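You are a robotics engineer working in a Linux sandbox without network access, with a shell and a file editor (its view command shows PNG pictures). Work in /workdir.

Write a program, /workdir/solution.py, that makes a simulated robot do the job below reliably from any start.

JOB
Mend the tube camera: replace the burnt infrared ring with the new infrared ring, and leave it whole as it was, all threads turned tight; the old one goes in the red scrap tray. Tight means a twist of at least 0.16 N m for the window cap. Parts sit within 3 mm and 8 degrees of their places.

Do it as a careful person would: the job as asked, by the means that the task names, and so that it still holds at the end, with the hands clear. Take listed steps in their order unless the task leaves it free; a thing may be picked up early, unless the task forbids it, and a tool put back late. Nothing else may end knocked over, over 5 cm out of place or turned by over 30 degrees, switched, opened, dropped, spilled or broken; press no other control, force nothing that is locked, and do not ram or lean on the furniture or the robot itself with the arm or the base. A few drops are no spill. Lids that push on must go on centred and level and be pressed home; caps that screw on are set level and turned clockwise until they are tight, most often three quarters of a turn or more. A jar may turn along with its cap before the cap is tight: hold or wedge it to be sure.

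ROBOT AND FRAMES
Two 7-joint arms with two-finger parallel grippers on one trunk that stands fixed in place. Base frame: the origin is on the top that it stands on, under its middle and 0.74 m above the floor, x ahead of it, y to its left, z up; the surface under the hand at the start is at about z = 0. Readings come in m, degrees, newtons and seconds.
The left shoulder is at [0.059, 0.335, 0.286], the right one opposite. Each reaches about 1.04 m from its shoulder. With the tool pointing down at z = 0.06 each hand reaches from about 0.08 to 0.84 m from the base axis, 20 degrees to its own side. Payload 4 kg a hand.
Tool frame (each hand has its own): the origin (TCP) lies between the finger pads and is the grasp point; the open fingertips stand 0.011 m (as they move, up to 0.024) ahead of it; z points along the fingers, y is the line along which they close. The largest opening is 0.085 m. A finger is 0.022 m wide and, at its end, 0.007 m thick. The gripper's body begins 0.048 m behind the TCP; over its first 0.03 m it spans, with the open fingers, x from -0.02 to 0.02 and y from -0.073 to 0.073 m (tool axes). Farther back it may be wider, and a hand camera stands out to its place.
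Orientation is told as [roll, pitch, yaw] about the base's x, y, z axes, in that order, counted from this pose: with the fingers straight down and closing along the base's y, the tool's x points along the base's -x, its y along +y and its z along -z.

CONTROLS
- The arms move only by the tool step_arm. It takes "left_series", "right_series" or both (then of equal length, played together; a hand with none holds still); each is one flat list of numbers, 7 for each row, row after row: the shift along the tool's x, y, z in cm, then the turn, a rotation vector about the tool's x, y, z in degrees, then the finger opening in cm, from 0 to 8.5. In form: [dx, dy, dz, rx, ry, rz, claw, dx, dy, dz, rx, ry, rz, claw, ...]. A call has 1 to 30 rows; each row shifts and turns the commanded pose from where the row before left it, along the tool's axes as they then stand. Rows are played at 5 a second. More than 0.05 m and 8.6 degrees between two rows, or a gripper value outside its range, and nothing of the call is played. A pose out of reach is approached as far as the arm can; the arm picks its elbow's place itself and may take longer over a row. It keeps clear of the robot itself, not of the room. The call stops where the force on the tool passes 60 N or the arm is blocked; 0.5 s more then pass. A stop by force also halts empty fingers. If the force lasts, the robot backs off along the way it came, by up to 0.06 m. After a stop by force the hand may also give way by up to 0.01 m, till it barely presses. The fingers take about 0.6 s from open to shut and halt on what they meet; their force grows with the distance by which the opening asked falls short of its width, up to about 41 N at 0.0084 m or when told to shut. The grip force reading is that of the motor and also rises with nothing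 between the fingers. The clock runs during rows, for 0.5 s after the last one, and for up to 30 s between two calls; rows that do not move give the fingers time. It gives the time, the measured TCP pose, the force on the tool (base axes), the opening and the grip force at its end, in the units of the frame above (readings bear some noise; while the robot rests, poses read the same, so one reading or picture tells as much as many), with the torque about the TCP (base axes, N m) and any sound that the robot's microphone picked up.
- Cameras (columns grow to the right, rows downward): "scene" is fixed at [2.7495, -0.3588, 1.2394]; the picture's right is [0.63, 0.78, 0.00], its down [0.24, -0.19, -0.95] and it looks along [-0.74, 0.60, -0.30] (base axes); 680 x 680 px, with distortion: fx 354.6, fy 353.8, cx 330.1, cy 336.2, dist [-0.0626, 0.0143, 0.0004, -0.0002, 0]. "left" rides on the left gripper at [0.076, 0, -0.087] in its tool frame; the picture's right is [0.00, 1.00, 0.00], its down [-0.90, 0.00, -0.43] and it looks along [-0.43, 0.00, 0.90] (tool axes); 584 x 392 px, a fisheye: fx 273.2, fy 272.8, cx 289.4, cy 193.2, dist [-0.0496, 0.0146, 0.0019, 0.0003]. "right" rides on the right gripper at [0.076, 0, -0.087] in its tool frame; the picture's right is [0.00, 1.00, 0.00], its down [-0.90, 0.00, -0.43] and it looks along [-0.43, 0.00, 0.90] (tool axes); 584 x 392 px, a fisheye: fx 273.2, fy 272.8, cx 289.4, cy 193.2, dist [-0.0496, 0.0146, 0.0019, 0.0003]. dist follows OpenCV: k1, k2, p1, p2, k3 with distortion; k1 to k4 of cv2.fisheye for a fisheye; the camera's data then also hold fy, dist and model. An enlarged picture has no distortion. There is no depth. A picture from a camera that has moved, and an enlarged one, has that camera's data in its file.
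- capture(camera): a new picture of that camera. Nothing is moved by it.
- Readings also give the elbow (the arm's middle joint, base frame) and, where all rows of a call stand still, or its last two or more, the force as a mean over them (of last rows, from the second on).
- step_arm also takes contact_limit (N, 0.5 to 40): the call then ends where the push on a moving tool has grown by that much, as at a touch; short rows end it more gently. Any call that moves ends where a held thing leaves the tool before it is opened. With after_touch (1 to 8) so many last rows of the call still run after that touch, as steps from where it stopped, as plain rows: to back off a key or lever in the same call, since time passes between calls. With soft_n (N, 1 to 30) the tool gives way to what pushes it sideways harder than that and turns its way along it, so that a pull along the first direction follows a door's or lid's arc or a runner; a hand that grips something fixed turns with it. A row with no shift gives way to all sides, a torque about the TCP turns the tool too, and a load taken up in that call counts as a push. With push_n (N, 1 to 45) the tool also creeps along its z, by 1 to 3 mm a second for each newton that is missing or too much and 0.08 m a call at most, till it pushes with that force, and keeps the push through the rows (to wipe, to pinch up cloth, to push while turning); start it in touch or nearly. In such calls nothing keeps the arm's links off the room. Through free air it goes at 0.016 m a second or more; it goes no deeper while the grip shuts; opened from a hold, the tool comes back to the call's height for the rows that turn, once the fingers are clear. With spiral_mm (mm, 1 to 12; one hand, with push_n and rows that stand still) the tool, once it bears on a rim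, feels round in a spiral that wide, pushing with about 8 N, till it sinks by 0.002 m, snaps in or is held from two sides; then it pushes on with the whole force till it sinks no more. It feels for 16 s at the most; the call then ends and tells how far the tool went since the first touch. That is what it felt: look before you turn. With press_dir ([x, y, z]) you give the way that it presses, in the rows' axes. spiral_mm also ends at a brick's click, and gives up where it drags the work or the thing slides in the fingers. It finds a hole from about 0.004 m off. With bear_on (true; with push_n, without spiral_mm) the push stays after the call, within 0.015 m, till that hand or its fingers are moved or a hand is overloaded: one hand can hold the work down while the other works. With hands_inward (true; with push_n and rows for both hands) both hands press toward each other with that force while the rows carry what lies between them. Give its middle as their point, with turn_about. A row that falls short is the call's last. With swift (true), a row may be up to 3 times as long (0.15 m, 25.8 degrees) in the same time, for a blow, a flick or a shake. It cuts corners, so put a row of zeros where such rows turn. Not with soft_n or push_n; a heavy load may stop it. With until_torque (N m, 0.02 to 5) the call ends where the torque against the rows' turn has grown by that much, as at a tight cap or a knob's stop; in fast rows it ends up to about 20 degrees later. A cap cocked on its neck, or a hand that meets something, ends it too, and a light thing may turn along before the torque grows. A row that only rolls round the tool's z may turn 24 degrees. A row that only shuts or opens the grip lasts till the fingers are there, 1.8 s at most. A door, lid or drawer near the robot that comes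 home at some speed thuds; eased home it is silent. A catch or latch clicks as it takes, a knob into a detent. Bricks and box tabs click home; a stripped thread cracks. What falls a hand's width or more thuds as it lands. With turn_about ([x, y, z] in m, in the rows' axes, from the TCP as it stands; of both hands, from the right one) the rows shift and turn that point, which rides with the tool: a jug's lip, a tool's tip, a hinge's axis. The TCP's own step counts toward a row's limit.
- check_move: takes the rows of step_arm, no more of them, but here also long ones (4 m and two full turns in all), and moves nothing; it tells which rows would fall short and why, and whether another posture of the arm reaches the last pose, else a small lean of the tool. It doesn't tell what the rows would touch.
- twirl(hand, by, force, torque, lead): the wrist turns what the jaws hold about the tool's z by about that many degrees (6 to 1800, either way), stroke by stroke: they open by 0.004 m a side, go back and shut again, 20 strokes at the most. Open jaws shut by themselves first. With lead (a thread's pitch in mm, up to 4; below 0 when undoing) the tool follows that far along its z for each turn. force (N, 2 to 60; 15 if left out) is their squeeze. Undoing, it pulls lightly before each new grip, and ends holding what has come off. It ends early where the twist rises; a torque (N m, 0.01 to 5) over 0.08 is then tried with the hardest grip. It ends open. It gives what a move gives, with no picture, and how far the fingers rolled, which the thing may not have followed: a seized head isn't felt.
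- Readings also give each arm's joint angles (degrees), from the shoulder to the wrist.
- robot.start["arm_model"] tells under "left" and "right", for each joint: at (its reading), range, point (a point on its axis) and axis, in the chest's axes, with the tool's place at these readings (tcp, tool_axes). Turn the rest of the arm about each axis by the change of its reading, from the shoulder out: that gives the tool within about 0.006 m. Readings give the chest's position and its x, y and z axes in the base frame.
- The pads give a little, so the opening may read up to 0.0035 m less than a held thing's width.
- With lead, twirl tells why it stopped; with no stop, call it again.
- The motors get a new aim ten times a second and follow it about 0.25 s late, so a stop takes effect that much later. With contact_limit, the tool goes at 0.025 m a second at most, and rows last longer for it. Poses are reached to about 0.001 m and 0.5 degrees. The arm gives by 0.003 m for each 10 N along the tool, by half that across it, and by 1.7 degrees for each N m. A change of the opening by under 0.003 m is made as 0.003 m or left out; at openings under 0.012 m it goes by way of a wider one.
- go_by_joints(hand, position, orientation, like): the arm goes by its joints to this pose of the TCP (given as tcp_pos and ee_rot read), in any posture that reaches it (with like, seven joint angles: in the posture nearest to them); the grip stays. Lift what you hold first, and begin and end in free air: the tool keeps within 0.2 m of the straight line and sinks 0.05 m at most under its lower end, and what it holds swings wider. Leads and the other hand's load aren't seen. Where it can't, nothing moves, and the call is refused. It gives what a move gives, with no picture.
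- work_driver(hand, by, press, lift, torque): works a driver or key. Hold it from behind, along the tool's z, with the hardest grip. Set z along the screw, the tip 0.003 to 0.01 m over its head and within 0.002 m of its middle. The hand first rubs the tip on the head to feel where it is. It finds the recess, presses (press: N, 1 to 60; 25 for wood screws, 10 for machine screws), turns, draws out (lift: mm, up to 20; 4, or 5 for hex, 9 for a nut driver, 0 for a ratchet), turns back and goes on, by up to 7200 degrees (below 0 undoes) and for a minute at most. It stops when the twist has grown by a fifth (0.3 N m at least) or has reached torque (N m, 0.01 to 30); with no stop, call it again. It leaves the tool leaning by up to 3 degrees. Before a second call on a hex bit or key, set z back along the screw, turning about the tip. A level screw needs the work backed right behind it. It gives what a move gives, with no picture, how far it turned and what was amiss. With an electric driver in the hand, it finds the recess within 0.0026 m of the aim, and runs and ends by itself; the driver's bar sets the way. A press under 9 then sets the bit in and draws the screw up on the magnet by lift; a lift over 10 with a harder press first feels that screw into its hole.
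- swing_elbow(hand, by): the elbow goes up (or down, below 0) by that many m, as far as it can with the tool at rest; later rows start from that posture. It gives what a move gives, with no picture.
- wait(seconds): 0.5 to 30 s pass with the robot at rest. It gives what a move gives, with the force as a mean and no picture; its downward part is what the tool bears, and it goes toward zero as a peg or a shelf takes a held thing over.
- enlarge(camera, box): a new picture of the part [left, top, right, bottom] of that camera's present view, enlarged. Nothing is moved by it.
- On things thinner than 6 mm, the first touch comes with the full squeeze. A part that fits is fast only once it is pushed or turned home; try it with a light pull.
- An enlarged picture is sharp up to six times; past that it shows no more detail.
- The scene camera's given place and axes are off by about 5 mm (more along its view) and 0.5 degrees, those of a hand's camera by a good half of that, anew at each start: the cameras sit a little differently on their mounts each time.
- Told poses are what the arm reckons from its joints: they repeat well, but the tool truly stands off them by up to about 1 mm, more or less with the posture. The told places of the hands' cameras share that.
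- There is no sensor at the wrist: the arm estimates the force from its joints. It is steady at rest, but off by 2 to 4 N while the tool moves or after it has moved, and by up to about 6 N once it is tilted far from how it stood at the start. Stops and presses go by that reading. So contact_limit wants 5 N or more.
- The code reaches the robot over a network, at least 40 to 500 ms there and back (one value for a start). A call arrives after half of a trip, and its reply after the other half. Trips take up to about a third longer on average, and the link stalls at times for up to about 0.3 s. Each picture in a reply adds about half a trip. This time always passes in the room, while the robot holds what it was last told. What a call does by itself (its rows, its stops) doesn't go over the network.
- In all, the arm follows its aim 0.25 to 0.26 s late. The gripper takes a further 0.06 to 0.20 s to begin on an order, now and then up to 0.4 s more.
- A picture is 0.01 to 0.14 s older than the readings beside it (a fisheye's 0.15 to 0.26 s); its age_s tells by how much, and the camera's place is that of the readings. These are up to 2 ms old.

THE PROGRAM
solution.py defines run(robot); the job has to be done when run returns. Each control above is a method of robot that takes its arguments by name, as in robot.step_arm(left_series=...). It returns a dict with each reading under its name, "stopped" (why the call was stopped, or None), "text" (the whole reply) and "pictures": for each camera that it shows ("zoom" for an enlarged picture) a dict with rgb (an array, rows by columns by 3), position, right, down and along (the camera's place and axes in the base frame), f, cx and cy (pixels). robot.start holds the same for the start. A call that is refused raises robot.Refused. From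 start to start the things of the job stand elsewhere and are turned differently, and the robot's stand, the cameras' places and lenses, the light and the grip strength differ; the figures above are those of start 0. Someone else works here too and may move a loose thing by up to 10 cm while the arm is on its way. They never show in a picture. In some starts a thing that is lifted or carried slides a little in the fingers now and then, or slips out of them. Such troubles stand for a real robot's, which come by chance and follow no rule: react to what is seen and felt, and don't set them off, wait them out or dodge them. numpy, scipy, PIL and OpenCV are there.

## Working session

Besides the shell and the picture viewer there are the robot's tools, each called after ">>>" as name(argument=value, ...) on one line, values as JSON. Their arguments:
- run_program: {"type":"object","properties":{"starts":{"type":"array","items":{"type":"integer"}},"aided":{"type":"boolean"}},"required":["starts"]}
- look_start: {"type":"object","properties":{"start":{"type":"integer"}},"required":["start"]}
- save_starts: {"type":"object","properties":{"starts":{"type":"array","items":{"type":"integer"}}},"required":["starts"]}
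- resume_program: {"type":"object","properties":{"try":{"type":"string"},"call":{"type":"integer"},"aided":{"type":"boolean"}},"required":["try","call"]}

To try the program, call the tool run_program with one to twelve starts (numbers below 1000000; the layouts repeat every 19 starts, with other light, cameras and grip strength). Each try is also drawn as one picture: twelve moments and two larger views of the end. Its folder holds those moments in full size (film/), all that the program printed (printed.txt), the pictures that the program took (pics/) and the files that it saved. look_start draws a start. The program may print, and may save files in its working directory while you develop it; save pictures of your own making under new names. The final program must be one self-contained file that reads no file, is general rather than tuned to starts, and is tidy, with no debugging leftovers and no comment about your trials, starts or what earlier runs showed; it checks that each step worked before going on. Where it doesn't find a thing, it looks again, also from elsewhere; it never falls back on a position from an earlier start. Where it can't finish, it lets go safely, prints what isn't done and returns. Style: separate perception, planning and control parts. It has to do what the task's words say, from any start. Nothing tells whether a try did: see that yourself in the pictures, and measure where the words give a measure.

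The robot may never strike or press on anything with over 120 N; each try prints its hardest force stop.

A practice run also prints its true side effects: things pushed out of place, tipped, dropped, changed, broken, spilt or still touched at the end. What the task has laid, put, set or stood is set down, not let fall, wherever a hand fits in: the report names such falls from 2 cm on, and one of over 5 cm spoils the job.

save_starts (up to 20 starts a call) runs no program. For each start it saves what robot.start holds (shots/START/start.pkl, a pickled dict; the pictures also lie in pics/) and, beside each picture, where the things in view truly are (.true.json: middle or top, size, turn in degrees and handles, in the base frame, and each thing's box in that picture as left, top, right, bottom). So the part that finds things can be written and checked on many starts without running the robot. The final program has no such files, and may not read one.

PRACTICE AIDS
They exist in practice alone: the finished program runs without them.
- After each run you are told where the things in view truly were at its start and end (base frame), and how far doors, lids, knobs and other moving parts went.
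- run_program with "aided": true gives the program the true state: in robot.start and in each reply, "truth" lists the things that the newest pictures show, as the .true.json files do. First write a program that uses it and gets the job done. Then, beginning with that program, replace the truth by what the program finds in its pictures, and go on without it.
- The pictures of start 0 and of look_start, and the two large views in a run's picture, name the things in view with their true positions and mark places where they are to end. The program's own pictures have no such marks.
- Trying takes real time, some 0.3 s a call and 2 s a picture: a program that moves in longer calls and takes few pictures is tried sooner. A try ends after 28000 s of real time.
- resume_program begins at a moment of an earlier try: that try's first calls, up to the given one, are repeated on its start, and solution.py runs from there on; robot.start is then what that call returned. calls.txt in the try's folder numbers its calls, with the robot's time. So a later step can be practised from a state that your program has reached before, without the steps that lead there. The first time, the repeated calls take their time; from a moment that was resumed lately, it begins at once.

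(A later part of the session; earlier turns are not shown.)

```bash
cd /workdir && grep -n -A42 "^> pull_shade" runs/016_start5/log.txt | cut -c1-230 | head -70
```

```text
47:> pull_shade 
48-   #36 T128 t61 l step n1  p[ 0.5299 -0.0652  0.188 ] r[-0.1  0.1 89.9] F[ 3.2  0.4 -1.7] Tz0.14 w49.1 g0.0 j7 44  
49-   #37 T133 t62 l step n1  p[ 0.5302 -0.065   0.188 ] r[-0.1  0.1 89.9] F[ 3.   0.5 -1.2] Tz0.10 w75.3 g0.0 j7 44  
50-  #39 MEAS sun shade guess [ 0.5306 -0.0652  0.0787] -> [ 0.5309 -0.0656  0.0789] lean [0. 0.] sup 0.98 lamp 0.0 true [ 0.531 -0.066  0.079] yaw 119.0 tilt 0 ERR [-0.1  0.4 -0.1]
51-  #41 MEAS sun shade guess [ 0.5306 -0.0652  0.0787] -> [ 0.5309 -0.0656  0.0787] lean [0. 0.] sup 0.98 lamp 0.0 true [ 0.531 -0.066  0.079] yaw 119.0 tilt 0 ERR [-0.1  0.4 -0.3]
52-   #42 T160 t68 l step n8  p[ 0.5309 -0.0655  0.1868] r[ -0.1  29.2 139.5] F[ 1.8  1.2 -0.9] Tz0.01 w75.3 g0.1 j7 0  
53-> grasp sun shade [ 0.5309 -0.0656  0.0787]
54-   #43 T167 t70 l step n1  p[ 0.5309 -0.0657  0.188 ] r[ -0.1  29.2 139.5] F[ 1.6  0.2 -3.1] Tz0.09 w75.3 g0.0 j7 0  
55-   #44 T183 t74 l step n18 {'contact_limit': 6.0} p[ 0.5313 -0.0653  0.1358] r[ -0.2  29.2 139.5] F[ 1.8 -0.6 -2.4] Tz0.04 w75.3 g0.0 j7 0  
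56-   #45 T190 t76 l step n3  p[ 0.5306 -0.0659  0.1365] r[ -0.1  29.2 139.5] F[-0.5 -0.7 -1.5] Tz-0.03 w58.9 g42.6 j7 0  
57-< grasp True
58-   #46 T195 t78 l step n3  p[ 0.531  -0.0651  0.1369] r[ -0.1  29.1 139.5] F[ 1.7 -0.5 -9.6] Tz0.05 w58.9 g42.8 j7 0  
59-   #47 T199 t78 r step n1  p[ 0.5315 -0.0705  0.0552] r[  1.2  82.1 -88.6] F[1.3 0.6 3.6] Tz0.38 w51.3 g42.7 j7 147  
60-   #48 T204 t80 l step n3  p[ 0.531  -0.0653  0.1381] r[ -0.3  29.  139.4] F[  1.9  -0.1 -18.1] Tz0.13 w58.9 g42.6 j7 0  
61-   #49 T208 t81 r step n3  p[ 0.5312 -0.0696  0.0548] r[  1.3  82.4 -88.4] F[-1.5 -3.9 22.3] Tz0.36 w51.3 g42.7 j7 148  
62-   #50 T215 t82 l step n3  p[ 0.5323 -0.0654  0.1525] r[ -0.2  29.5 139.6] F[-4.4  3.7 -5.4] Tz0.26 w58.9 g42.9 j7 0  ['heard: pop']
63-   #51 T221 t84 l step n3 {'contact_limit': 6.0} p[ 0.5331 -0.0666  0.1567] r[ -0.2  29.6 139.5] F[-2.3  3.1 -1.5] Tz0.08 w58.9 g43.1 j7 0 STOP stopped in row 3 
64-   #52 T228 t85 r step n3  p[ 0.5322 -0.0719  0.0574] r[  0.6  82.6 -89.4] F[  3.4  -2.2 -12. ] Tz0.28 w51.3 g43.0 j7 147  
65-   #53 T236 t87 l step n3  p[ 0.5336 -0.0678  0.1593] r[  0.   29.8 139.5] F[ 1.2  1.1 -1.6] Tz-0.01 w75.6 g0.1 j7 0  
66-< pull_shade True
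67-   #54 T239 t88 l step n1  p[ 0.5314 -0.0652  0.1832] r[ -0.1  29.3 139.4] F[ 0.8 -0.8 -2. ] Tz0.16 w75.6 g0.1 j7 0  
68-   #55 T248 t91 l step n8  p[ 0.5313 -0.0661  0.1875] r[-0.1  0.  90. ] F[ 1.4  1.1 -3. ] Tz-0.01 w75.6 g0.1 j7 44  
69-  #57 MEAS sun shade guess [ 0.5309 -0.0656  0.0787] -> [ 0.5309 -0.0645  0.0878] lean [0. 0.] sup 0.97 lamp 0.0 true [ 0.531 -0.065  0.088] yaw 121.0 tilt 0 ERR [-0.1  0.5 -0.2]
70-  #59 MEAS sun shade guess [ 0.5309 -0.0656  0.0787] -> NONE true [ 0.531 -0.065  0.088] yaw 121.0 tilt 0
71-> loosen_shade 
72-> bring_within 0.635
73-< bring_within False
74:> pull_shade 
75-   #60 T265 t95 l step n1  p[ 0.5313 -0.0662  0.1876] r[-0.1  0.1 90.1] F[ 1.2  1.  -2.9] Tz-0.02 w75.6 g0.0 j7 44  
76-  #62 MEAS sun shade guess [ 0.5309 -0.0656  0.0787] -> [ 0.5309 -0.0645  0.0878] lean [0. 0.] sup 0.97 lamp 0.0 true [ 0.531 -0.065  0.088] yaw 121.0 tilt 0 ERR [-0.1  0.5 -0.2]
77-  #64 MEAS sun shade guess [ 0.5309 -0.0656  0.0787] -> NONE true [ 0.531 -0.065  0.088] yaw 121.0 tilt 0
78-   #65 T291 t101 l step n8  p[ 0.5306 -0.0655  0.1868] r[  0.4  29.4 139.9] F[ 0.3 -0.3 -1.8] Tz0.28 w75.6 g0.1 j7 -1  
79-> grasp sun shade [ 0.5309 -0.0656  0.0787]
80-   #66 T296 t102 l step n1  p[ 0.531  -0.066   0.1868] r[  0.4  29.4 139.9] F[ 0.8  0.3 -2.3] Tz0.17 w75.6 g0.1 j7 -1  
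81-   #67 T310 t106 l step n17 {'contact_limit': 6.0} p[ 0.531  -0.0656  0.1358] r[  0.4  29.4 139.9] F[ 0.9 -0.5 -1.5] Tz0.11 w75.6 g0.0 j7 -1  
82-   #68 T316 t108 l step n3  p[ 0.5306 -0.0655  0.1354] r[  0.   29.5 139.7] F[ 2.2  1.3 -1. ] Tz0.06 w58.9 g42.6 j7 -1  
83-< grasp True
84-   #69 T324 t110 l step n3  p[ 0.531 -0.066  0.14 ] r[  0.1  29.5 139.7] F[ 1.6  1.2 -2.7] Tz0.03 w58.9 g42.4 j7 -1  
85-   #70 T327 t111 r step n1  p[ 0.5314 -0.0696  0.0625] r[  1.7  82.7 -88.1] F[ 1.3  0.2 -8.3] Tz0.36 w51.3 g42.2 j7 147  
86-   #71 T332 t112 l step n3  p[ 0.531  -0.066   0.1453] r[  0.1  29.5 139.7] F[ 1.   1.4 -2.3] Tz-0.03 w58.9 g42.3 j7 -1  
87-   #72 T336 t114 l step n3 {'contact_limit': 6.0} p[ 0.5305 -0.0652  0.1384] r[  0.1  29.5 139.7] F[ 1.4  0.8 -2.2] Tz0.05 w58.9 g42.2 j7 -1  
88-   #73 T340 t115 r step n1  p[ 0.5314 -0.0696  0.0625] r[  1.8  82.7 -88.1] F[ 1.2  0.4 -8.2] Tz0.34 w51.3 g42.8 j7 147  
89-   #74 T345 t116 l step n3  p[ 0.5306 -0.0653  0.1386] r[  0.1  29.5 139.7] F[ 1.1  0.8 -1.8] Tz0.05 w75.6 g0.0 j7 -1  
90-< pull_shade True
91-   #75 T348 t117 l step n2  p[ 0.5304 -0.0658  0.1883] r[  0.1  29.4 139.7] F[ 0.9  0.3 -2.4] Tz0.03 w75.6 g0.0 j7 -1  
92-   #76 T356 t120 l step n8  p[ 0.5304 -0.0659  0.1883] r[ 0.1  0.3 89.8] F[-0.1  1.2 -2.1] Tz0.03 w75.6 g0.1 j7 44  
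93-  #78 MEAS sun shade guess [ 0.5309 -0.0656  0.0787] -> [ 0.5313 -0.0647  0.088 ] lean [0. 0.] sup 0.96 lamp 0.0 true [ 0.531 -0.065  0.088] yaw 124.0 tilt 0 ERR [ 0.3  0.3 -0. ]
94-  #80 MEAS sun shade guess [ 0.5309 -0.0656  0.0787] -> NONE true [ 0.531 -0.065  0.088] yaw 124.0 tilt 0
95-> loosen_shade 
96-> bring_within 0.635
97-< bring_within False
98:> pull_shade 
99-   #81 T371 t124 l step n1  p[ 0.5303 -0.0659  0.1879] r[-0.3  0.  90. ] F[-1.   0.2 -1.9] Tz0.05 w75.6 g0.1 j7 43  
100-  #83 MEAS sun shade guess [ 0.5309 -0.0656  0.0787] -> [ 0.5312 -0.0646  0.0878] lean [0. 0.] sup 0.97 lamp 0.0 true [ 0.531 -0.065  0.088] yaw 124.0 tilt 0 ERR [ 0.2  0.4 -0.2]
101-  #85 MEAS sun shade guess [ 0.5309 -0.0656  0.0787] -> NONE true [ 0.531 -0.065  0.088] yaw 124.0 tilt 0
102-   #86 T395 t130 l step n8  p[ 0.5308 -0.0656  0.1869] r[  0.1  29.3 139.4] F[ 0.8  1.1 -0.7] Tz-0.02 w75.6 g0.0 j7 -2  
103-> grasp sun shade [ 0.5309 -0.0656  0.0787]
104-   #87 T399 t131 l step n1  p[ 0.5309 -0.0656  0.187 ] r[  0.1  29.3 139.4] F[ 0.8  1.2 -0.7] Tz-0.04 w75.6 g0.0 j7 -2  
105-   #88 T416 t136 l step n17 {'contact_limit': 6.0} p[ 0.5304 -0.0657  0.137 ] r[  0.1  29.3 139.4] F[ 0.2 -0.3 -0.3] Tz0.29 w75.6 g0.1 j7 -2  
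106-   #89 T421 t138 l step n3  p[ 0.5308 -0.0653  0.1372] r[  0.1  29.3 139.4] F[ 0.5  0.9 -1.5] Tz0.20 w58.3 g41.4 j7 -2  
107-< grasp True
108-   #90 T427 t139 l step n3  p[ 0.5308 -0.0655  0.141 ] r[  0.1  29.3 139.4] F[ 1.1  0.1 -2.9] Tz0.11 w58.3 g41.7 j7 -2  
109-   #91 T430 t140 r step n1  p[ 0.5315 -0.0696  0.0625] r[  1.6  82.7 -88.2] F[ 1.7  0.2 -7.9] Tz0.45 w51.3 g42.3 j7 147  
110-   #92 T435 t141 l step n3  p[ 0.5308 -0.0653  0.1452] r[  0.1  29.3 139.4] F[ 1.  -0.4 -2.7] Tz0.09 w58.3 g42.1 j7 -2  
111-   #93 T439 t142 l step n2 {'contact_limit': 6.0} p[ 0.531  -0.0656  0.1402] r[  0.1  29.2 139.4] F[ 0.5  0.1 -1.3] Tz0.16 w58.3 g41.9 j7 -2  
112-   #94 T442 t143 r step n1  p[ 0.5315 -0.0696  0.0625] r[  1.6  82.7 -88.2] F[ 1.8  0.1 -8. ] Tz0.45 w51.3 g42.5 j7 147  
113-   #95 T448 t145 l step n3  p[ 0.5311 -0.0657  0.1403] r[  0.1  29.3 139.4] F[ 0.8  0.4 -0.5] Tz0.12 w75.3 g0.0 j7 -2  
114-< pull_shade True
115-   #96 T451 t146 l step n2  p[ 0.5305 -0.0645  0.1885] r[  0.1  29.2 139.4] F[ 1.6  0.3 -1.5] Tz0.17 w75.3 g0.1 j7 -2  
116-   #97 T460 t148 l step n8  p[ 0.5302 -0.0656  0.1876] r[ 0.  -0.2 90. ] F[ 1.1  0.3 -1.7] Tz0.03 w75.3 g0.1 j7 43  
```

```bash
cd /workdir && ls runs/014*/ && grep -n -A200 "install window cap" runs/014*/log.txt | cut -c1-260 | head -90
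```

```text
calls.txt
film
film.png
pics
printed.txt
solution.pygrep: runs/014*/log.txt: No such file or directory
```

```bash
cd /workdir && grep -n -i "install\|press_shade\|fasten\|push_n" runs/014*/printed.txt | cut -c1-200 | tail -20; tail -42 runs/014*/printed.txt | cut -c1-250
```

```text
189:> install new infrared ring
215:> install lamp diffuser
243:> install lens collar
269:> install window cap
297:> install sun shade
318:> press_shade 
319:   #255 t587 l step n15 {'push_n': 25} p[ 0.5538 -0.0521  0.137 ] r[ 0.   0.  90.1] F[-7.2  5.6 24.6] Tz0.10 w58.2 g40.6 j7 45  ['heard: snap']
   #232 t515 l twir n0 {'by': 1500, 'lead': 1.5, 'force': 20, 'torque': 0.28} p[ 0.5531 -0.0518  0.1292] r[  0.4  -0.7 -40.6] F[ 0.  -0.4  0.9] Tz-0.07 w64.6 g0.1 j7 162  ['fingers rolled: 850.0']
   #233 t552 l twir n0 {'by': 1500, 'lead': 1.5, 'force': 20, 'torque': 0.28} p[ 0.553  -0.0514  0.1295] r[ -0.3   0.6 145.6] F[-0.7 -0.5 -0.5] Tz0.00 w65.3 g0.1 j7 -5 STOP the twist at the wrist rose to the torque asked for ['fingers rolled: 218.0']
   #234 t553 l step n3  p[ 0.553  -0.0515  0.1295] r[ -0.3   0.6 145.6] F[-0.6 -0.2 -0.5] Tz-0.02 w67.8 g0.0 j7 -5  
   #235 t554 l step n2  p[ 0.5526 -0.0514  0.1773] r[ -0.2   0.6 145.6] F[-1.2 -0.8  0.1] Tz-0.01 w67.8 g0.1 j7 -5  
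   #236 t556 l step n7  p[ 0.5529 -0.0518  0.1777] r[-0.1 -0.1 89.9] F[ 0.4 -1.4 -0.6] Tz-0.03 w67.8 g0.0 j7 46  
  #238 MEAS window cap guess [ 0.5531 -0.0516  0.0888] -> [ 0.5534 -0.0514  0.089 ] lean [0. 0.] sup 1.00 lamp 0.0 true [ 0.554 -0.051  0.089] yaw -135.0 tilt 0 ERR [-0.6 -0.4 -0. ]
> install sun shade
> pick_up sun shade
> best_yaw sun shade [0.455  0.0364 0.0099] 90.0
< best_yaw 90.0
   #239 t559 l step n4  p[0.4547 0.0364 0.1616] r[-0.3  0.1 90. ] F[ 0.  -0.7  0.8] Tz-0.04 w75.2 g0.1 j7 44  
   #240 t562 l step n9 {'contact_limit': 6.0} p[0.4552 0.0364 0.1195] r[-0.1 -0.1 90. ] F[-0.4 -0.7 -0.1] Tz0.12 w75.2 g0.1 j7 43  
  #242 MEAS sun shade guess [0.455  0.0364 0.0099] -> [0.4554 0.038  0.0089] lean [0. 0.] sup 0.98 lamp 0.0 true [0.455 0.038 0.009] yaw 36.0 tilt 0 ERR [ 0.4  0.  -0.1]
> grasp sun shade [0.4554 0.038  0.0089]
   #243 t564 l step n1  p[0.4555 0.038  0.1199] r[-0.1 -0.1 90. ] F[-0.1 -0.9 -0.6] Tz0.05 w75.2 g0.0 j7 43  
   #244 t568 l step n18 {'contact_limit': 6.0} p[0.4552 0.0381 0.0673] r[-0.1 -0.1 90. ] F[ 1.1 -1.7  0.3] Tz0.17 w75.2 g0.1 j7 42  
   #245 t570 l step n3  p[0.4552 0.0381 0.0673] r[-0.1 -0.1 90. ] F[ 1.2 -1.7  0.5] Tz0.14 w58.2 g40.8 j7 42  
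< grasp True
   #246 t571 l step n2  p[0.4555 0.0379 0.0829] r[-0.1  0.  90. ] F[-0.7 -0.8  0.1] Tz-0.01 w58.2 g40.5 j7 42  
> slide_on sun shade
   #247 t572 l step n4  p[0.4561 0.0386 0.2073] r[-0.1 -0.1 90. ] F[-1.  -0.5 -0.2] Tz-0.06 w58.2 g40.2 j7 45  
   #248 t574 l step n3  p[0.553  0.0079 0.2071] r[ 0.2 -0.1 90. ] F[-0.4  1.7 -1. ] Tz-0.07 w58.2 g40.6 j7 50  
  #250 MEAS window cap guess [ 0.5531 -0.0516  0.0888] -> [ 0.5538 -0.052   0.0888] lean [0. 0.] sup 1.00 lamp 0.0 true [ 0.554 -0.051  0.089] yaw -135.0 tilt 0 ERR [-0.2 -1.  -0.2]
  #252 MEAS sun shade guess [0.5531 0.008  0.1491] -> [0.5531 0.0082 0.1485] lean [0. 0.] sup 0.89 lamp 0.0 true [0.553 0.008 0.148] yaw 36.0 tilt 0 ERR [0.1 0.2 0.5]
   #253 t578 l step n2  p[ 0.5542 -0.0514  0.2071] r[ 0.2 -0.2 90.1] F[-0.5  0.  -0.6] Tz-0.02 w58.2 g40.2 j7 46  
   #254 t584 l step n24 {'contact_limit': 6.0} p[ 0.5537 -0.0522  0.1384] r[ 0.1 -0.1 90. ] F[-1.3  0.1  4.1] Tz0.16 w58.2 g40.8 j7 45  
< slide_on True
> press_shade 
   #255 t587 l step n15 {'push_n': 25} p[ 0.5538 -0.0521  0.137 ] r[ 0.   0.  90.1] F[-7.2  5.6 24.6] Tz0.10 w58.2 g40.6 j7 45  ['heard: snap']
   #256 t588 l step n3  p[ 0.5536 -0.0519  0.1371] r[ 0.  0. 90.] F[-4.6  3.3 15.2] Tz0.15 w58.2 g40.6 j7 45  
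   #257 t590 l step n3  p[ 0.5532 -0.0521  0.1272] r[ 0.  0. 90.] F[ 0.6 -0.7 -2.1] Tz0.06 w75.2 g0.0 j7 45  
   #258 t591 l step n2  p[ 0.5529 -0.0516  0.1824] r[ 0.  0. 90.] F[-0.1 -0.5 -0.8] Tz0.02 w75.2 g0.2 j7 46  
   #259 t592 l step n1  p[ 0.5545 -0.0527  0.1879] r[ 0.  0. 90.] F[-0.6 -0.2 -2.1] Tz-0.03 w75.2 g0.1 j7 46  
  #261 MEAS sun shade guess [ 0.5538 -0.052   0.0788] -> [ 0.5536 -0.0518  0.079 ] lean [0. 0.] sup 0.98 lamp 0.0 true [ 0.554 -0.052  0.079] yaw 36.0 tilt 0 ERR [-0.4  0.2 -0. ]
> leave_tube 
   #262 t594 l step n3  p[ 0.5544 -0.0522  0.2788] r[ 0.  0. 90.] F[-0.1 -1.2  1.1] Tz0.10 w75.2 g0.1 j7 48  
   #263 t597 l step n5  p[0.4747 0.097  0.2782] r[ 0.  0. 90.] F[ 0.  -0.4  0.5] Tz0.04 w85.1 g0.1 j7 54  
   #264 t598 r step n3  p[ 0.5535 -0.0555  0.0534] r[ -0.6  82.6 -90.4] F[3.5 1.3 0. ] Tz0.61 w85.1 g0.0 j7 133  
   #265 t600 r step n6  p[ 0.5539 -0.1358  0.0578] r[ -0.6  82.5 -90.5] F[2.2 0.5 0.1] Tz0.33 w85.1 g0.1 j7 131  
   #266 t602 r step n3  p[ 0.5546 -0.1963  0.1479] r[ -0.5  82.4 -90.4] F[2.9 0.6 0. ] Tz0.60 w85.1 g0.0 j7 124  
The tube camera is mended and the burnt ring lies in the scrap tray.
REAL 2098 s, calls 266
```

```bash
cd /workdir && cat runs/017_start16/printed.txt runs/018_start16/printed.txt runs/019_start16/printed.txt | cut -c1-600; grep -n -A12 "> unscrew_cap" runs/016_start16/log.txt | cut -c1-420; grep -n -A6 "> unscrew_cap" runs/016_start6/log.txt | cut -c1-420
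```

```text
time: 269.3
left_tcp_pos: [0.4776, -0.0662, 0.1343]
left_ee_rot: [0.3, -0.2, 173.5]
left_ft_force: [1.5, -0.1, 1.0]
left_mean force: [1.53, -0.43, 1.0]
left_ft_torque: [-0.04, 0.26, 0.02]
left_grip_width: 0.0653
left_grasp_force: 0.1
left_joint angles: [43.4, 44.5, 0.5, 72.3, -0.8, 63.2, -36.2]
left_elbow: [0.2781, 0.1311, 0.5859]
right_tcp_pos: [0.4778, -0.0681, 0.0553]
right_ee_rot: [-1.0, 82.0, -90.9]
right_ft_force: [-3.6, 3.6, 1.4]
right_mean force: [-3.13, 4.14, 0.58]
right_ft_torque: [-0.18, 0.01, -0.09]
right_grip_width: 0.0512
right_grasp_force: 49.0
right_joint angles: [-37.8, 88.1, -47.0, 102.9, -44.7, 39.5, 153.7]
right_elbow: [0.3882, -0.5941, 0.3051]
chest position: [-0.0, 0.0001, 0.2861]
chest axes: [[1.0, 0.0, 0.0], [0.0, 1.0, 0.0], [0.0, 0.0, 1.0]]
fingers rolled: -216.0
strokes: 5
stopped: it turns too hard, or the strokes slip, at about 1.66 N m
lift [ 0.4776 -0.0665  0.1345] [ 3.5 -2.9 -2.7] [-0.06  0.25  0.  ] [] [0.4779, -0.0683, 0.0553] [-3.0, 4.0, 0.6] [('tube camera', [0.009, 0.125], 153.0, 0), ('window cap', [0.094, 0.137], -155.0, 0)]
lift [ 0.4776 -0.0662  0.1382] [ 1.9 -0.8  1.1] [0.06 0.35 0.06] [] [0.4781, -0.0684, 0.0552] [-2.6, 3.5, 1.8] [('tube camera', [0.009, 0.125], 153.0, 0), ('window cap', [0.097, 0.14], -155.0, 0)]
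lift [ 0.4775 -0.0662  0.1401] [ 2.2 -1.2  1.6] [0.15 0.31 0.07] [] [0.4782, -0.0685, 0.0553] [-2.6, 2.5, 1.7] [('tube camera', [0.009, 0.125], 153.0, 0), ('window cap', [0.099, 0.142], -155.0, 0)]
lift [ 0.4775 -0.0661  0.142 ] [ 2.3 -0.7  1.7] [0.06 0.4  0.07] [] [0.4782, -0.0686, 0.0552] [-1.8, 3.3, 2.0] [('tube camera', [0.009, 0.125], 153.0, 0), ('window cap', [0.101, 0.144], -155.0, 0)]
lift [ 0.4772 -0.066   0.1444] [ 1.6 -0.6  0.8] [0.03 0.3  0.02] [] [0.4783, -0.0686, 0.0553] [-2.2, 1.3, 1.8] [('tube camera', [0.009, 0.125], 153.0, 0), ('window cap', [0.103, 0.146], -155.0, 0)]
back None [] [ 0.4775 -0.0674  0.134 ] [ 1.5 -0.8  1.2] 0.0639 67.6 [('tube camera', [0.009, 0.125], 153.0, 0), ('window cap', [0.093, 0.136], 85.0, 0)]
undo it has come off its thread and is still held ['fingers rolled: -270.0', 'strokes: 2'] [ 0.4771 -0.0675  0.1394] [ 0.2 -2.2 -0.3] 0.0512 -166.8 [('tube camera', [0.009, 0.125], 153.0, 0), ('window cap', [0.098, 0.142], -5.0, 1)]
undo None [] [ 0.4771 -0.0676  0.1394] [ 0.  -2.3  0.6] 0.0512 -166.8 [('tube camera', [0.009, 0.125], 153.0, 0), ('window cap', [0.094, 0.137], -3.0, 0)]
lift None [] [ 0.4776 -0.0669  0.1518] [ 0.7 -0.8  1.8] 0.0512 -167.2 [('tube camera', [0.009, 0.125], 153.0, 0), ('window cap', [0.106, 0.149], -3.0, 0)]
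undo the twist at the wrist rose to the torque asked for ['fingers rolled: -2.0', 'strokes: 2'] [ 0.4774 -0.0667  0.1347] [ 1.1 -2.3  0.7] 0.0639 -39.1 [('tube camera', [0.009, 0.125], 156.0, 0), ('window cap', [0.094, 0.137], -152.0, 0)]
undo None [] [ 0.4775 -0.0666  0.1347] [ 1.1 -2.2  0.8] 0.0639 -39.1 [('tube camera', [0.009, 0.125], 156.0, 0), ('window cap', [0.094, 0.137], -152.0, 0)]
lift None [] [ 0.4774 -0.0668  0.1468] [-0.3 -2.   0.7] 0.0512 -39.1 [('tube camera', [0.009, 0.125], 156.0, 0), ('window cap', [0.105, 0.148], -152.0, 0)]
131:> unscrew_cap 
132-   #106 T800 t222 l twir n0 {'by': -1080, 'lead': -1.5, 'force': 30} p[ 0.4776 -0.0644  0.1329] r[ -0.8   0.2 -40. ] F[ 0.1 -1.1  0.3] Tz0.24 w64.8 g0.1 j7 -162  ['fingers rolled: -950.0']
133-   #107 T989 t269 l twir n0 {'by': -1080, 'lead': -1.5, 'force': 30} p[ 0.4777 -0.066   0.1343] r[  0.3  -0.2 173.5] F[ 1.5 -0.1  1. ] Tz0.02 w65.3 g0.1 j7 -36 STOP it turns too hard, or the strokes slip, at about 1.66 N m ['fingers rolled: -216.0']
134-   #108 T1043 t282 l twir n0 {'by': -1080, 'lead': -1.5, 'force': 30} p[ 0.478  -0.0665  0.1346] r[   0.1    0.  -179. ] F[-0.1 -2.3  0.4] Tz-0.04 w63.9 g0.1 j7 -43 STOP it turns too hard, or the strokes slip, at about 1.27 N m ['fingers rolled: -7.0']
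135-   #109 T1094 t294 l twir n0 {'by': -1080, 'lead': -1.5, 'force': 30} p[ 0.4776 -0.067   0.135 ] r[   0.1    0.1 -165.4] F[ 0.9 -3.3  2.4] Tz0.11 w64.4 g0.0 j7 -55 STOP it turns too hard, or the strokes slip, at about 1.59 N m ['fingers rolled: -14.0']
136-   #110 T1141 t307 l twir n0 {'by': -1080, 'lead': -1.5, 'force': 30} p[ 0.4769 -0.0679  0.1352] r[   0.1    0.2 -160.4] F[ 1.5 -1.1  1.2] Tz0.07 w64.8 g0.1 j7 -59 STOP it turns too hard, or the strokes slip, at about 1.23 N m ['fingers rolled: -6.0']
137-   #111 T1145 t308 l step n3  p[ 0.4769 -0.0679  0.1352] r[   0.1    0.2 -160.4] F[ 1.6 -1.4  1.2] Tz0.07 w68.9 g0.1 j7 -59  
138-< unscrew_cap RAISED Trouble the window cap does not come off its thread
139-< take_off RAISED Trouble the window cap does not come off its thread
140-< remove RAISED Trouble the window cap does not come off its thread
141-Could not unscrew the window cap: the window cap does not come off its thread.
142-Not done: unscrew the window cap; take off the lens collar; take off the lamp diffuser; lay the burnt ring in the scrap tray; fit the new ring; fit the lamp diffuser; fit the lens collar; screw the window cap tight; press on the sun shade; leave the tube camera in its place.
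143-> let_go 
104:> unscrew_cap 
105-   #84 T767 t208 l twir n0 {'by': -1080, 'lead': -1.5, 'force': 30} p[0.47   0.0505 0.1318] r[ -0.9   0.4 -10.4] F[0.6 0.9 0. ] Tz-0.11 w64.3 g0.0 j7 -175  ['fingers rolled: -800.0']
106-   #85 T931 t244 l twir n0 {'by': -1080, 'lead': -1.5, 'force': 30} p[0.4708 0.0513 0.1388] r[ -0.8   0.3 -10. ] F[ 0.6 -0.5 -0.4] Tz-0.05 w51.2 g47.0 j7 -170 STOP it has come off its thread and is still held ['fingers rolled: -360.0']
107-   #86 T939 t245 l step n3  p[0.4708 0.0513 0.1387] r[ -0.8   0.3 -10. ] F[ 0.5 -0.5 -0.4] Tz-0.05 w51.2 g28.9 j7 -170  
108-   #87 T952 t248 l step n8 {'contact_limit': 12.0} p[0.47   0.0511 0.1766] r[ -0.7   0.3 -10. ] F[-0.3  1.  -0.1] Tz-0.14 w51.2 g28.6 j7 -170  
109-> park window cap
110-> parking_spot window cap
```

```bash
cd /workdir && grep -n -A60 "> install lens collar" runs/016_start6/log.txt | cut -c1-230
```

```text
274:> install lens collar
275-> pick_up lens collar
276-> best_yaw lens collar [ 0.6737  0.0545 -0.0018] 90.0
277-< best_yaw 90.0
278-   #220 T1731 t481 l step n6  p[0.6735 0.0547 0.1555] r[ 0.   0.2 89.9] F[0.8 0.1 0.9] Tz0.03 w41.3 g0.1 j7 63  
279-   #221 T1750 t486 l step n21 {'contact_limit': 6.0} p[0.6735 0.0539 0.0532] r[ 0.   0.1 89.9] F[-1.   0.7  0.7] Tz0.05 w41.3 g0.1 j7 62  
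280-  #223 MEAS lens collar guess [ 0.6737  0.0545 -0.0018] -> [0.6742 0.0541 0.0005] lean [0. 0.] sup 0.95 lamp 0.0 true [0.674 0.054 0.   ] yaw 105.0 tilt 0 ERR [0.2 0.1 0.5]
281-> grasp lens collar [0.6742 0.0541 0.0005]
282-   #224 T1762 t489 l step n1  p[0.6742 0.0539 0.0533] r[-0.1  0.2 89.9] F[-0.8  0.6  0.6] Tz0.04 w41.3 g0.0 j7 62  
283-   #225 T1776 t492 l step n13 {'contact_limit': 6.0} p[0.6755 0.0535 0.0259] r[ 0.   0.2 89.9] F[0.7 0.4 1.1] Tz0.00 w41.3 g0.3 j7 62 STOP stopped in row 1 
284-   #226 T1780 t493 l step n1  p[0.6735 0.0534 0.0291] r[-0.1  0.2 89.9] F[1.  1.1 0.7] Tz-0.08 w41.3 g0.1 j7 62  
285-   #227 T1787 t495 l step n3  p[0.6736 0.0535 0.0288] r[-0.1  0.2 89.9] F[1.  1.1 0.8] Tz-0.08 w23.7 g1.1 j7 62  
286-< grasp True
287-   #228 T1793 t496 l step n2  p[0.6739 0.0537 0.044 ] r[-0.1  0.2 89.9] F[0.5 0.2 0.5] Tz-0.08 w23.7 g1.9 j7 62  
288-> slide_on lens collar
289-   #229 T1800 t498 l step n4  p[0.6735 0.0535 0.1682] r[-0.1  0.2 89.9] F[0.4 0.3 0.2] Tz-0.08 w23.7 g2.4 j7 63  
290-   #230 T1810 t500 l step n6  p[0.4695 0.1087 0.1677] r[ 0.1 -0.1 89.9] F[-0.4 -0.3  0.3] Tz0.01 w23.7 g1.7 j7 55  
291-  #232 MEAS lens guess [0.4698 0.0481 0.1253] -> [0.4698 0.0471 0.1253] lean [0. 0.] sup 1.00 lamp 0.0 true [0.47  0.047 0.125] yaw 102.0 tilt 0 ERR [-0.2  0.1  0.3]
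292-  #234 MEAS lens collar guess [0.4699 0.1085 0.1421] -> [0.4693 0.1094 0.1347] lean [0. 0.] sup 0.84 lamp 0.0 true [0.47  0.109 0.135] yaw 105.0 tilt 1 ERR [-0.7  0.4 -0.3]
293-   #235 T1833 t505 l step n2  p[0.4706 0.0458 0.1667] r[ 0.1 -0.3 90. ] F[0.7 0.8 1.1] Tz0.14 w23.7 g1.9 j7 48  
294-   #236 T1845 t507 l step n7 {'contact_limit': 6.0} p[0.471  0.0452 0.1518] r[ 0.1 -0.1 89.9] F[0.7 0.9 2.2] Tz0.13 w23.2 g0.2 j7 48 STOP stopped in row 7 
295-< slide_on RAISED Slipped the lens collar slipped out of the fingers
296-> find_slipped lens collar
297-   #237 T1850 t508 l step n1  p[0.4699 0.0462 0.1733] r[ 0.1 -0.1 89.9] F[0.7 0.7 0.9] Tz-0.04 w23.2 g0.0 j7 49  
298-   #238 T1855 t509 l step n1  p[0.4701 0.0471 0.1734] r[ 0.1 -0.1 89.9] F[0.7 0.6 1.1] Tz-0.03 w41.3 g0.0 j7 49  
299-  #240 MEAS lens collar guess [0.4698 0.0471 0.1173] -> [0.4695 0.0472 0.1172] lean [0. 0.] sup 0.88 lamp 0.0 true [0.47  0.047 0.117] yaw 103.0 tilt 0 ERR [-0.5  0.2  0.2]
300-   #241 T1868 t512 l step n1  p[0.47   0.047  0.1732] r[ 0.1 -0.1 89.9] F[0.7 0.7 0.9] Tz-0.02 w41.3 g0.1 j7 49  
301-  #243 MEAS lens collar guess [0.4698 0.0471 0.1173] -> [0.47   0.0477 0.1173] lean [0. 0.] sup 0.89 lamp 0.0 true [0.47  0.047 0.117] yaw 100.0 tilt 0 ERR [0.  0.7 0.3]
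302-> install window cap
303-> pick_up window cap
304-> best_yaw window cap [0.4685 0.3125 0.0003] 90.0
305-< best_yaw 90.0
306-   #244 T1887 t516 l step n7  p[0.468  0.3125 0.1622] r[ 0.   0.  89.9] F[1.  0.2 1.9] Tz-0.02 w68.0 g0.1 j7 81  
307-   #245 T1904 t519 l step n15 {'contact_limit': 6.0} p[0.468  0.3121 0.0879] r[ 0.1 -0.1 89.9] F[1.3 0.8 1.4] Tz0.00 w68.0 g0.1 j7 79  
308-  #247 MEAS window cap guess [0.4685 0.3125 0.0003] -> [0.4689 0.3117 0.0002] lean [0. 0.] sup 1.00 lamp 0.0 true [0.469 0.312 0.   ] yaw -76.0 tilt 0 ERR [-0.1 -0.3  0.2]
309-> grasp window cap [0.4689 0.3117 0.0002]
310-   #248 T1915 t522 l step n1  p[0.4696 0.3114 0.0884] r[ 0.1 -0.1 89.9] F[1.2 0.8 1. ] Tz0.00 w68.0 g0.1 j7 79  
311-   #249 T1935 t526 l step n17 {'contact_limit': 6.0} p[0.469  0.312  0.0384] r[ 0.1 -0.1 89.9] F[0.9 0.8 1. ] Tz0.01 w68.0 g0.0 j7 77  
312-   #250 T1946 t528 l step n3  p[0.4689 0.3118 0.0395] r[ 0.2 -0.1 89.9] F[0.6 0.4 3.2] Tz-0.03 w51.2 g27.8 j7 77  
313-< grasp True
314-   #251 T1953 t529 l step n2  p[0.4697 0.3111 0.0545] r[ 0.  -0.1 89.9] F[1.  0.8 0. ] Tz-0.08 w51.2 g27.4 j7 79  
315-> slide_on window cap
316-   #252 T1961 t531 l step n4  p[0.4686 0.3116 0.1847] r[ 0.1 -0.1 89.9] F[0.6 0.6 0.6] Tz-0.07 w51.2 g27.4 j7 82  
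317-   #253 T1972 t533 l step n6  p[0.4698 0.1069 0.184 ] r[-0.4  0.1 90.1] F[-0.8  0.9  1. ] Tz-0.04 w51.2 g27.6 j7 54  
318-  #255 MEAS lens guess [0.4698 0.0471 0.1253] -> [0.4699 0.0467 0.1253] lean [0. 0.] sup 1.00 lamp 0.0 true [0.47  0.047 0.125] yaw 102.0 tilt 0 ERR [-0.1 -0.3  0.3]
319-  #257 MEAS window cap guess [0.4698 0.1073 0.1459] -> [0.4694 0.1074 0.1446] lean [0. 0.] sup 0.81 lamp 0.0 true [0.47  0.107 0.144] yaw -76.0 tilt 1 ERR [-0.6  0.4  0.6]
320-   #258 T1999 t538 l step n2  p[0.4709 0.0468 0.1841] r[-0.2 -0.2 90.1] F[ 0.7 -1.1  0.7] Tz-0.17 w51.2 g28.0 j7 48  
321-   #259 T2025 t542 l step n19 {'contact_limit': 6.0} p[0.4702 0.0467 0.1332] r[-0.1  0.1 90. ] F[-0.7  0.4  1.4] Tz0.11 w51.2 g27.7 j7 47 STOP stopped in row 1 
322-< slide_on True
323-> tighten_cap 
324-   #260 T2343 t604 l twir n0 {'by': 1500, 'lead': 1.5, 'force': 20, 'torque': 0.28} p[0.4704 0.0461 0.131 ] r[ -0.2  -0.1 -60.2] F[0.6 0.3 0.4] Tz0.05 w64.0 g0.1 j7 170  ['fingers rolled: 870.0']
325-   #261 T2517 t640 l twir n0 {'by': 1500, 'lead': 1.5, 'force': 20, 'torque': 0.28} p[0.47   0.0466 0.1304] r[ 0.3  0.1 90.9] F[ 0.2 -0.1  0.1] Tz-0.02 w64.0 g0.0 j7 42 STOP the twist at the wrist rose to the torque asked for 
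326-   #262 T2524 t642 l step n3  p[0.47   0.0467 0.1304] r[ 0.3  0.1 90.9] F[ 0.3 -0.1  0.1] Tz-0.02 w68.0 g0.1 j7 42  
327-   #263 T2529 t643 l step n2  p[0.4701 0.0473 0.1757] r[ 0.3  0.1 90.9] F[ 0.5  0.  -0.1] Tz-0.03 w68.0 g0.0 j7 44  
328-   #264 T2533 t644 l step n1  p[0.4691 0.0468 0.1762] r[-0.2  0.  89.9] F[-0.1 -0.3  0.1] Tz-0.06 w68.0 g0.1 j7 44  
329-  #266 MEAS window cap guess [0.4699 0.0467 0.0893] -> [0.4701 0.0466 0.0896] lean [0. 0.] sup 0.99 lamp 0.0 true [0.47  0.046 0.089] yaw -77.0 tilt 0 ERR [0.1 0.6 0.6]
330-> install sun shade
331-> pick_up sun shade
332-> best_yaw sun shade [0.4576 0.1788 0.0094] 60.0
333-< best_yaw 60.0
334-   #267 T2549 t647 l step n4  p[0.4568 0.1792 0.1598] r[ 0.   0.2 59.8] F[ 0.3 -0.2  0.9] Tz-0.06 w75.2 g0.1 j7 83  
```

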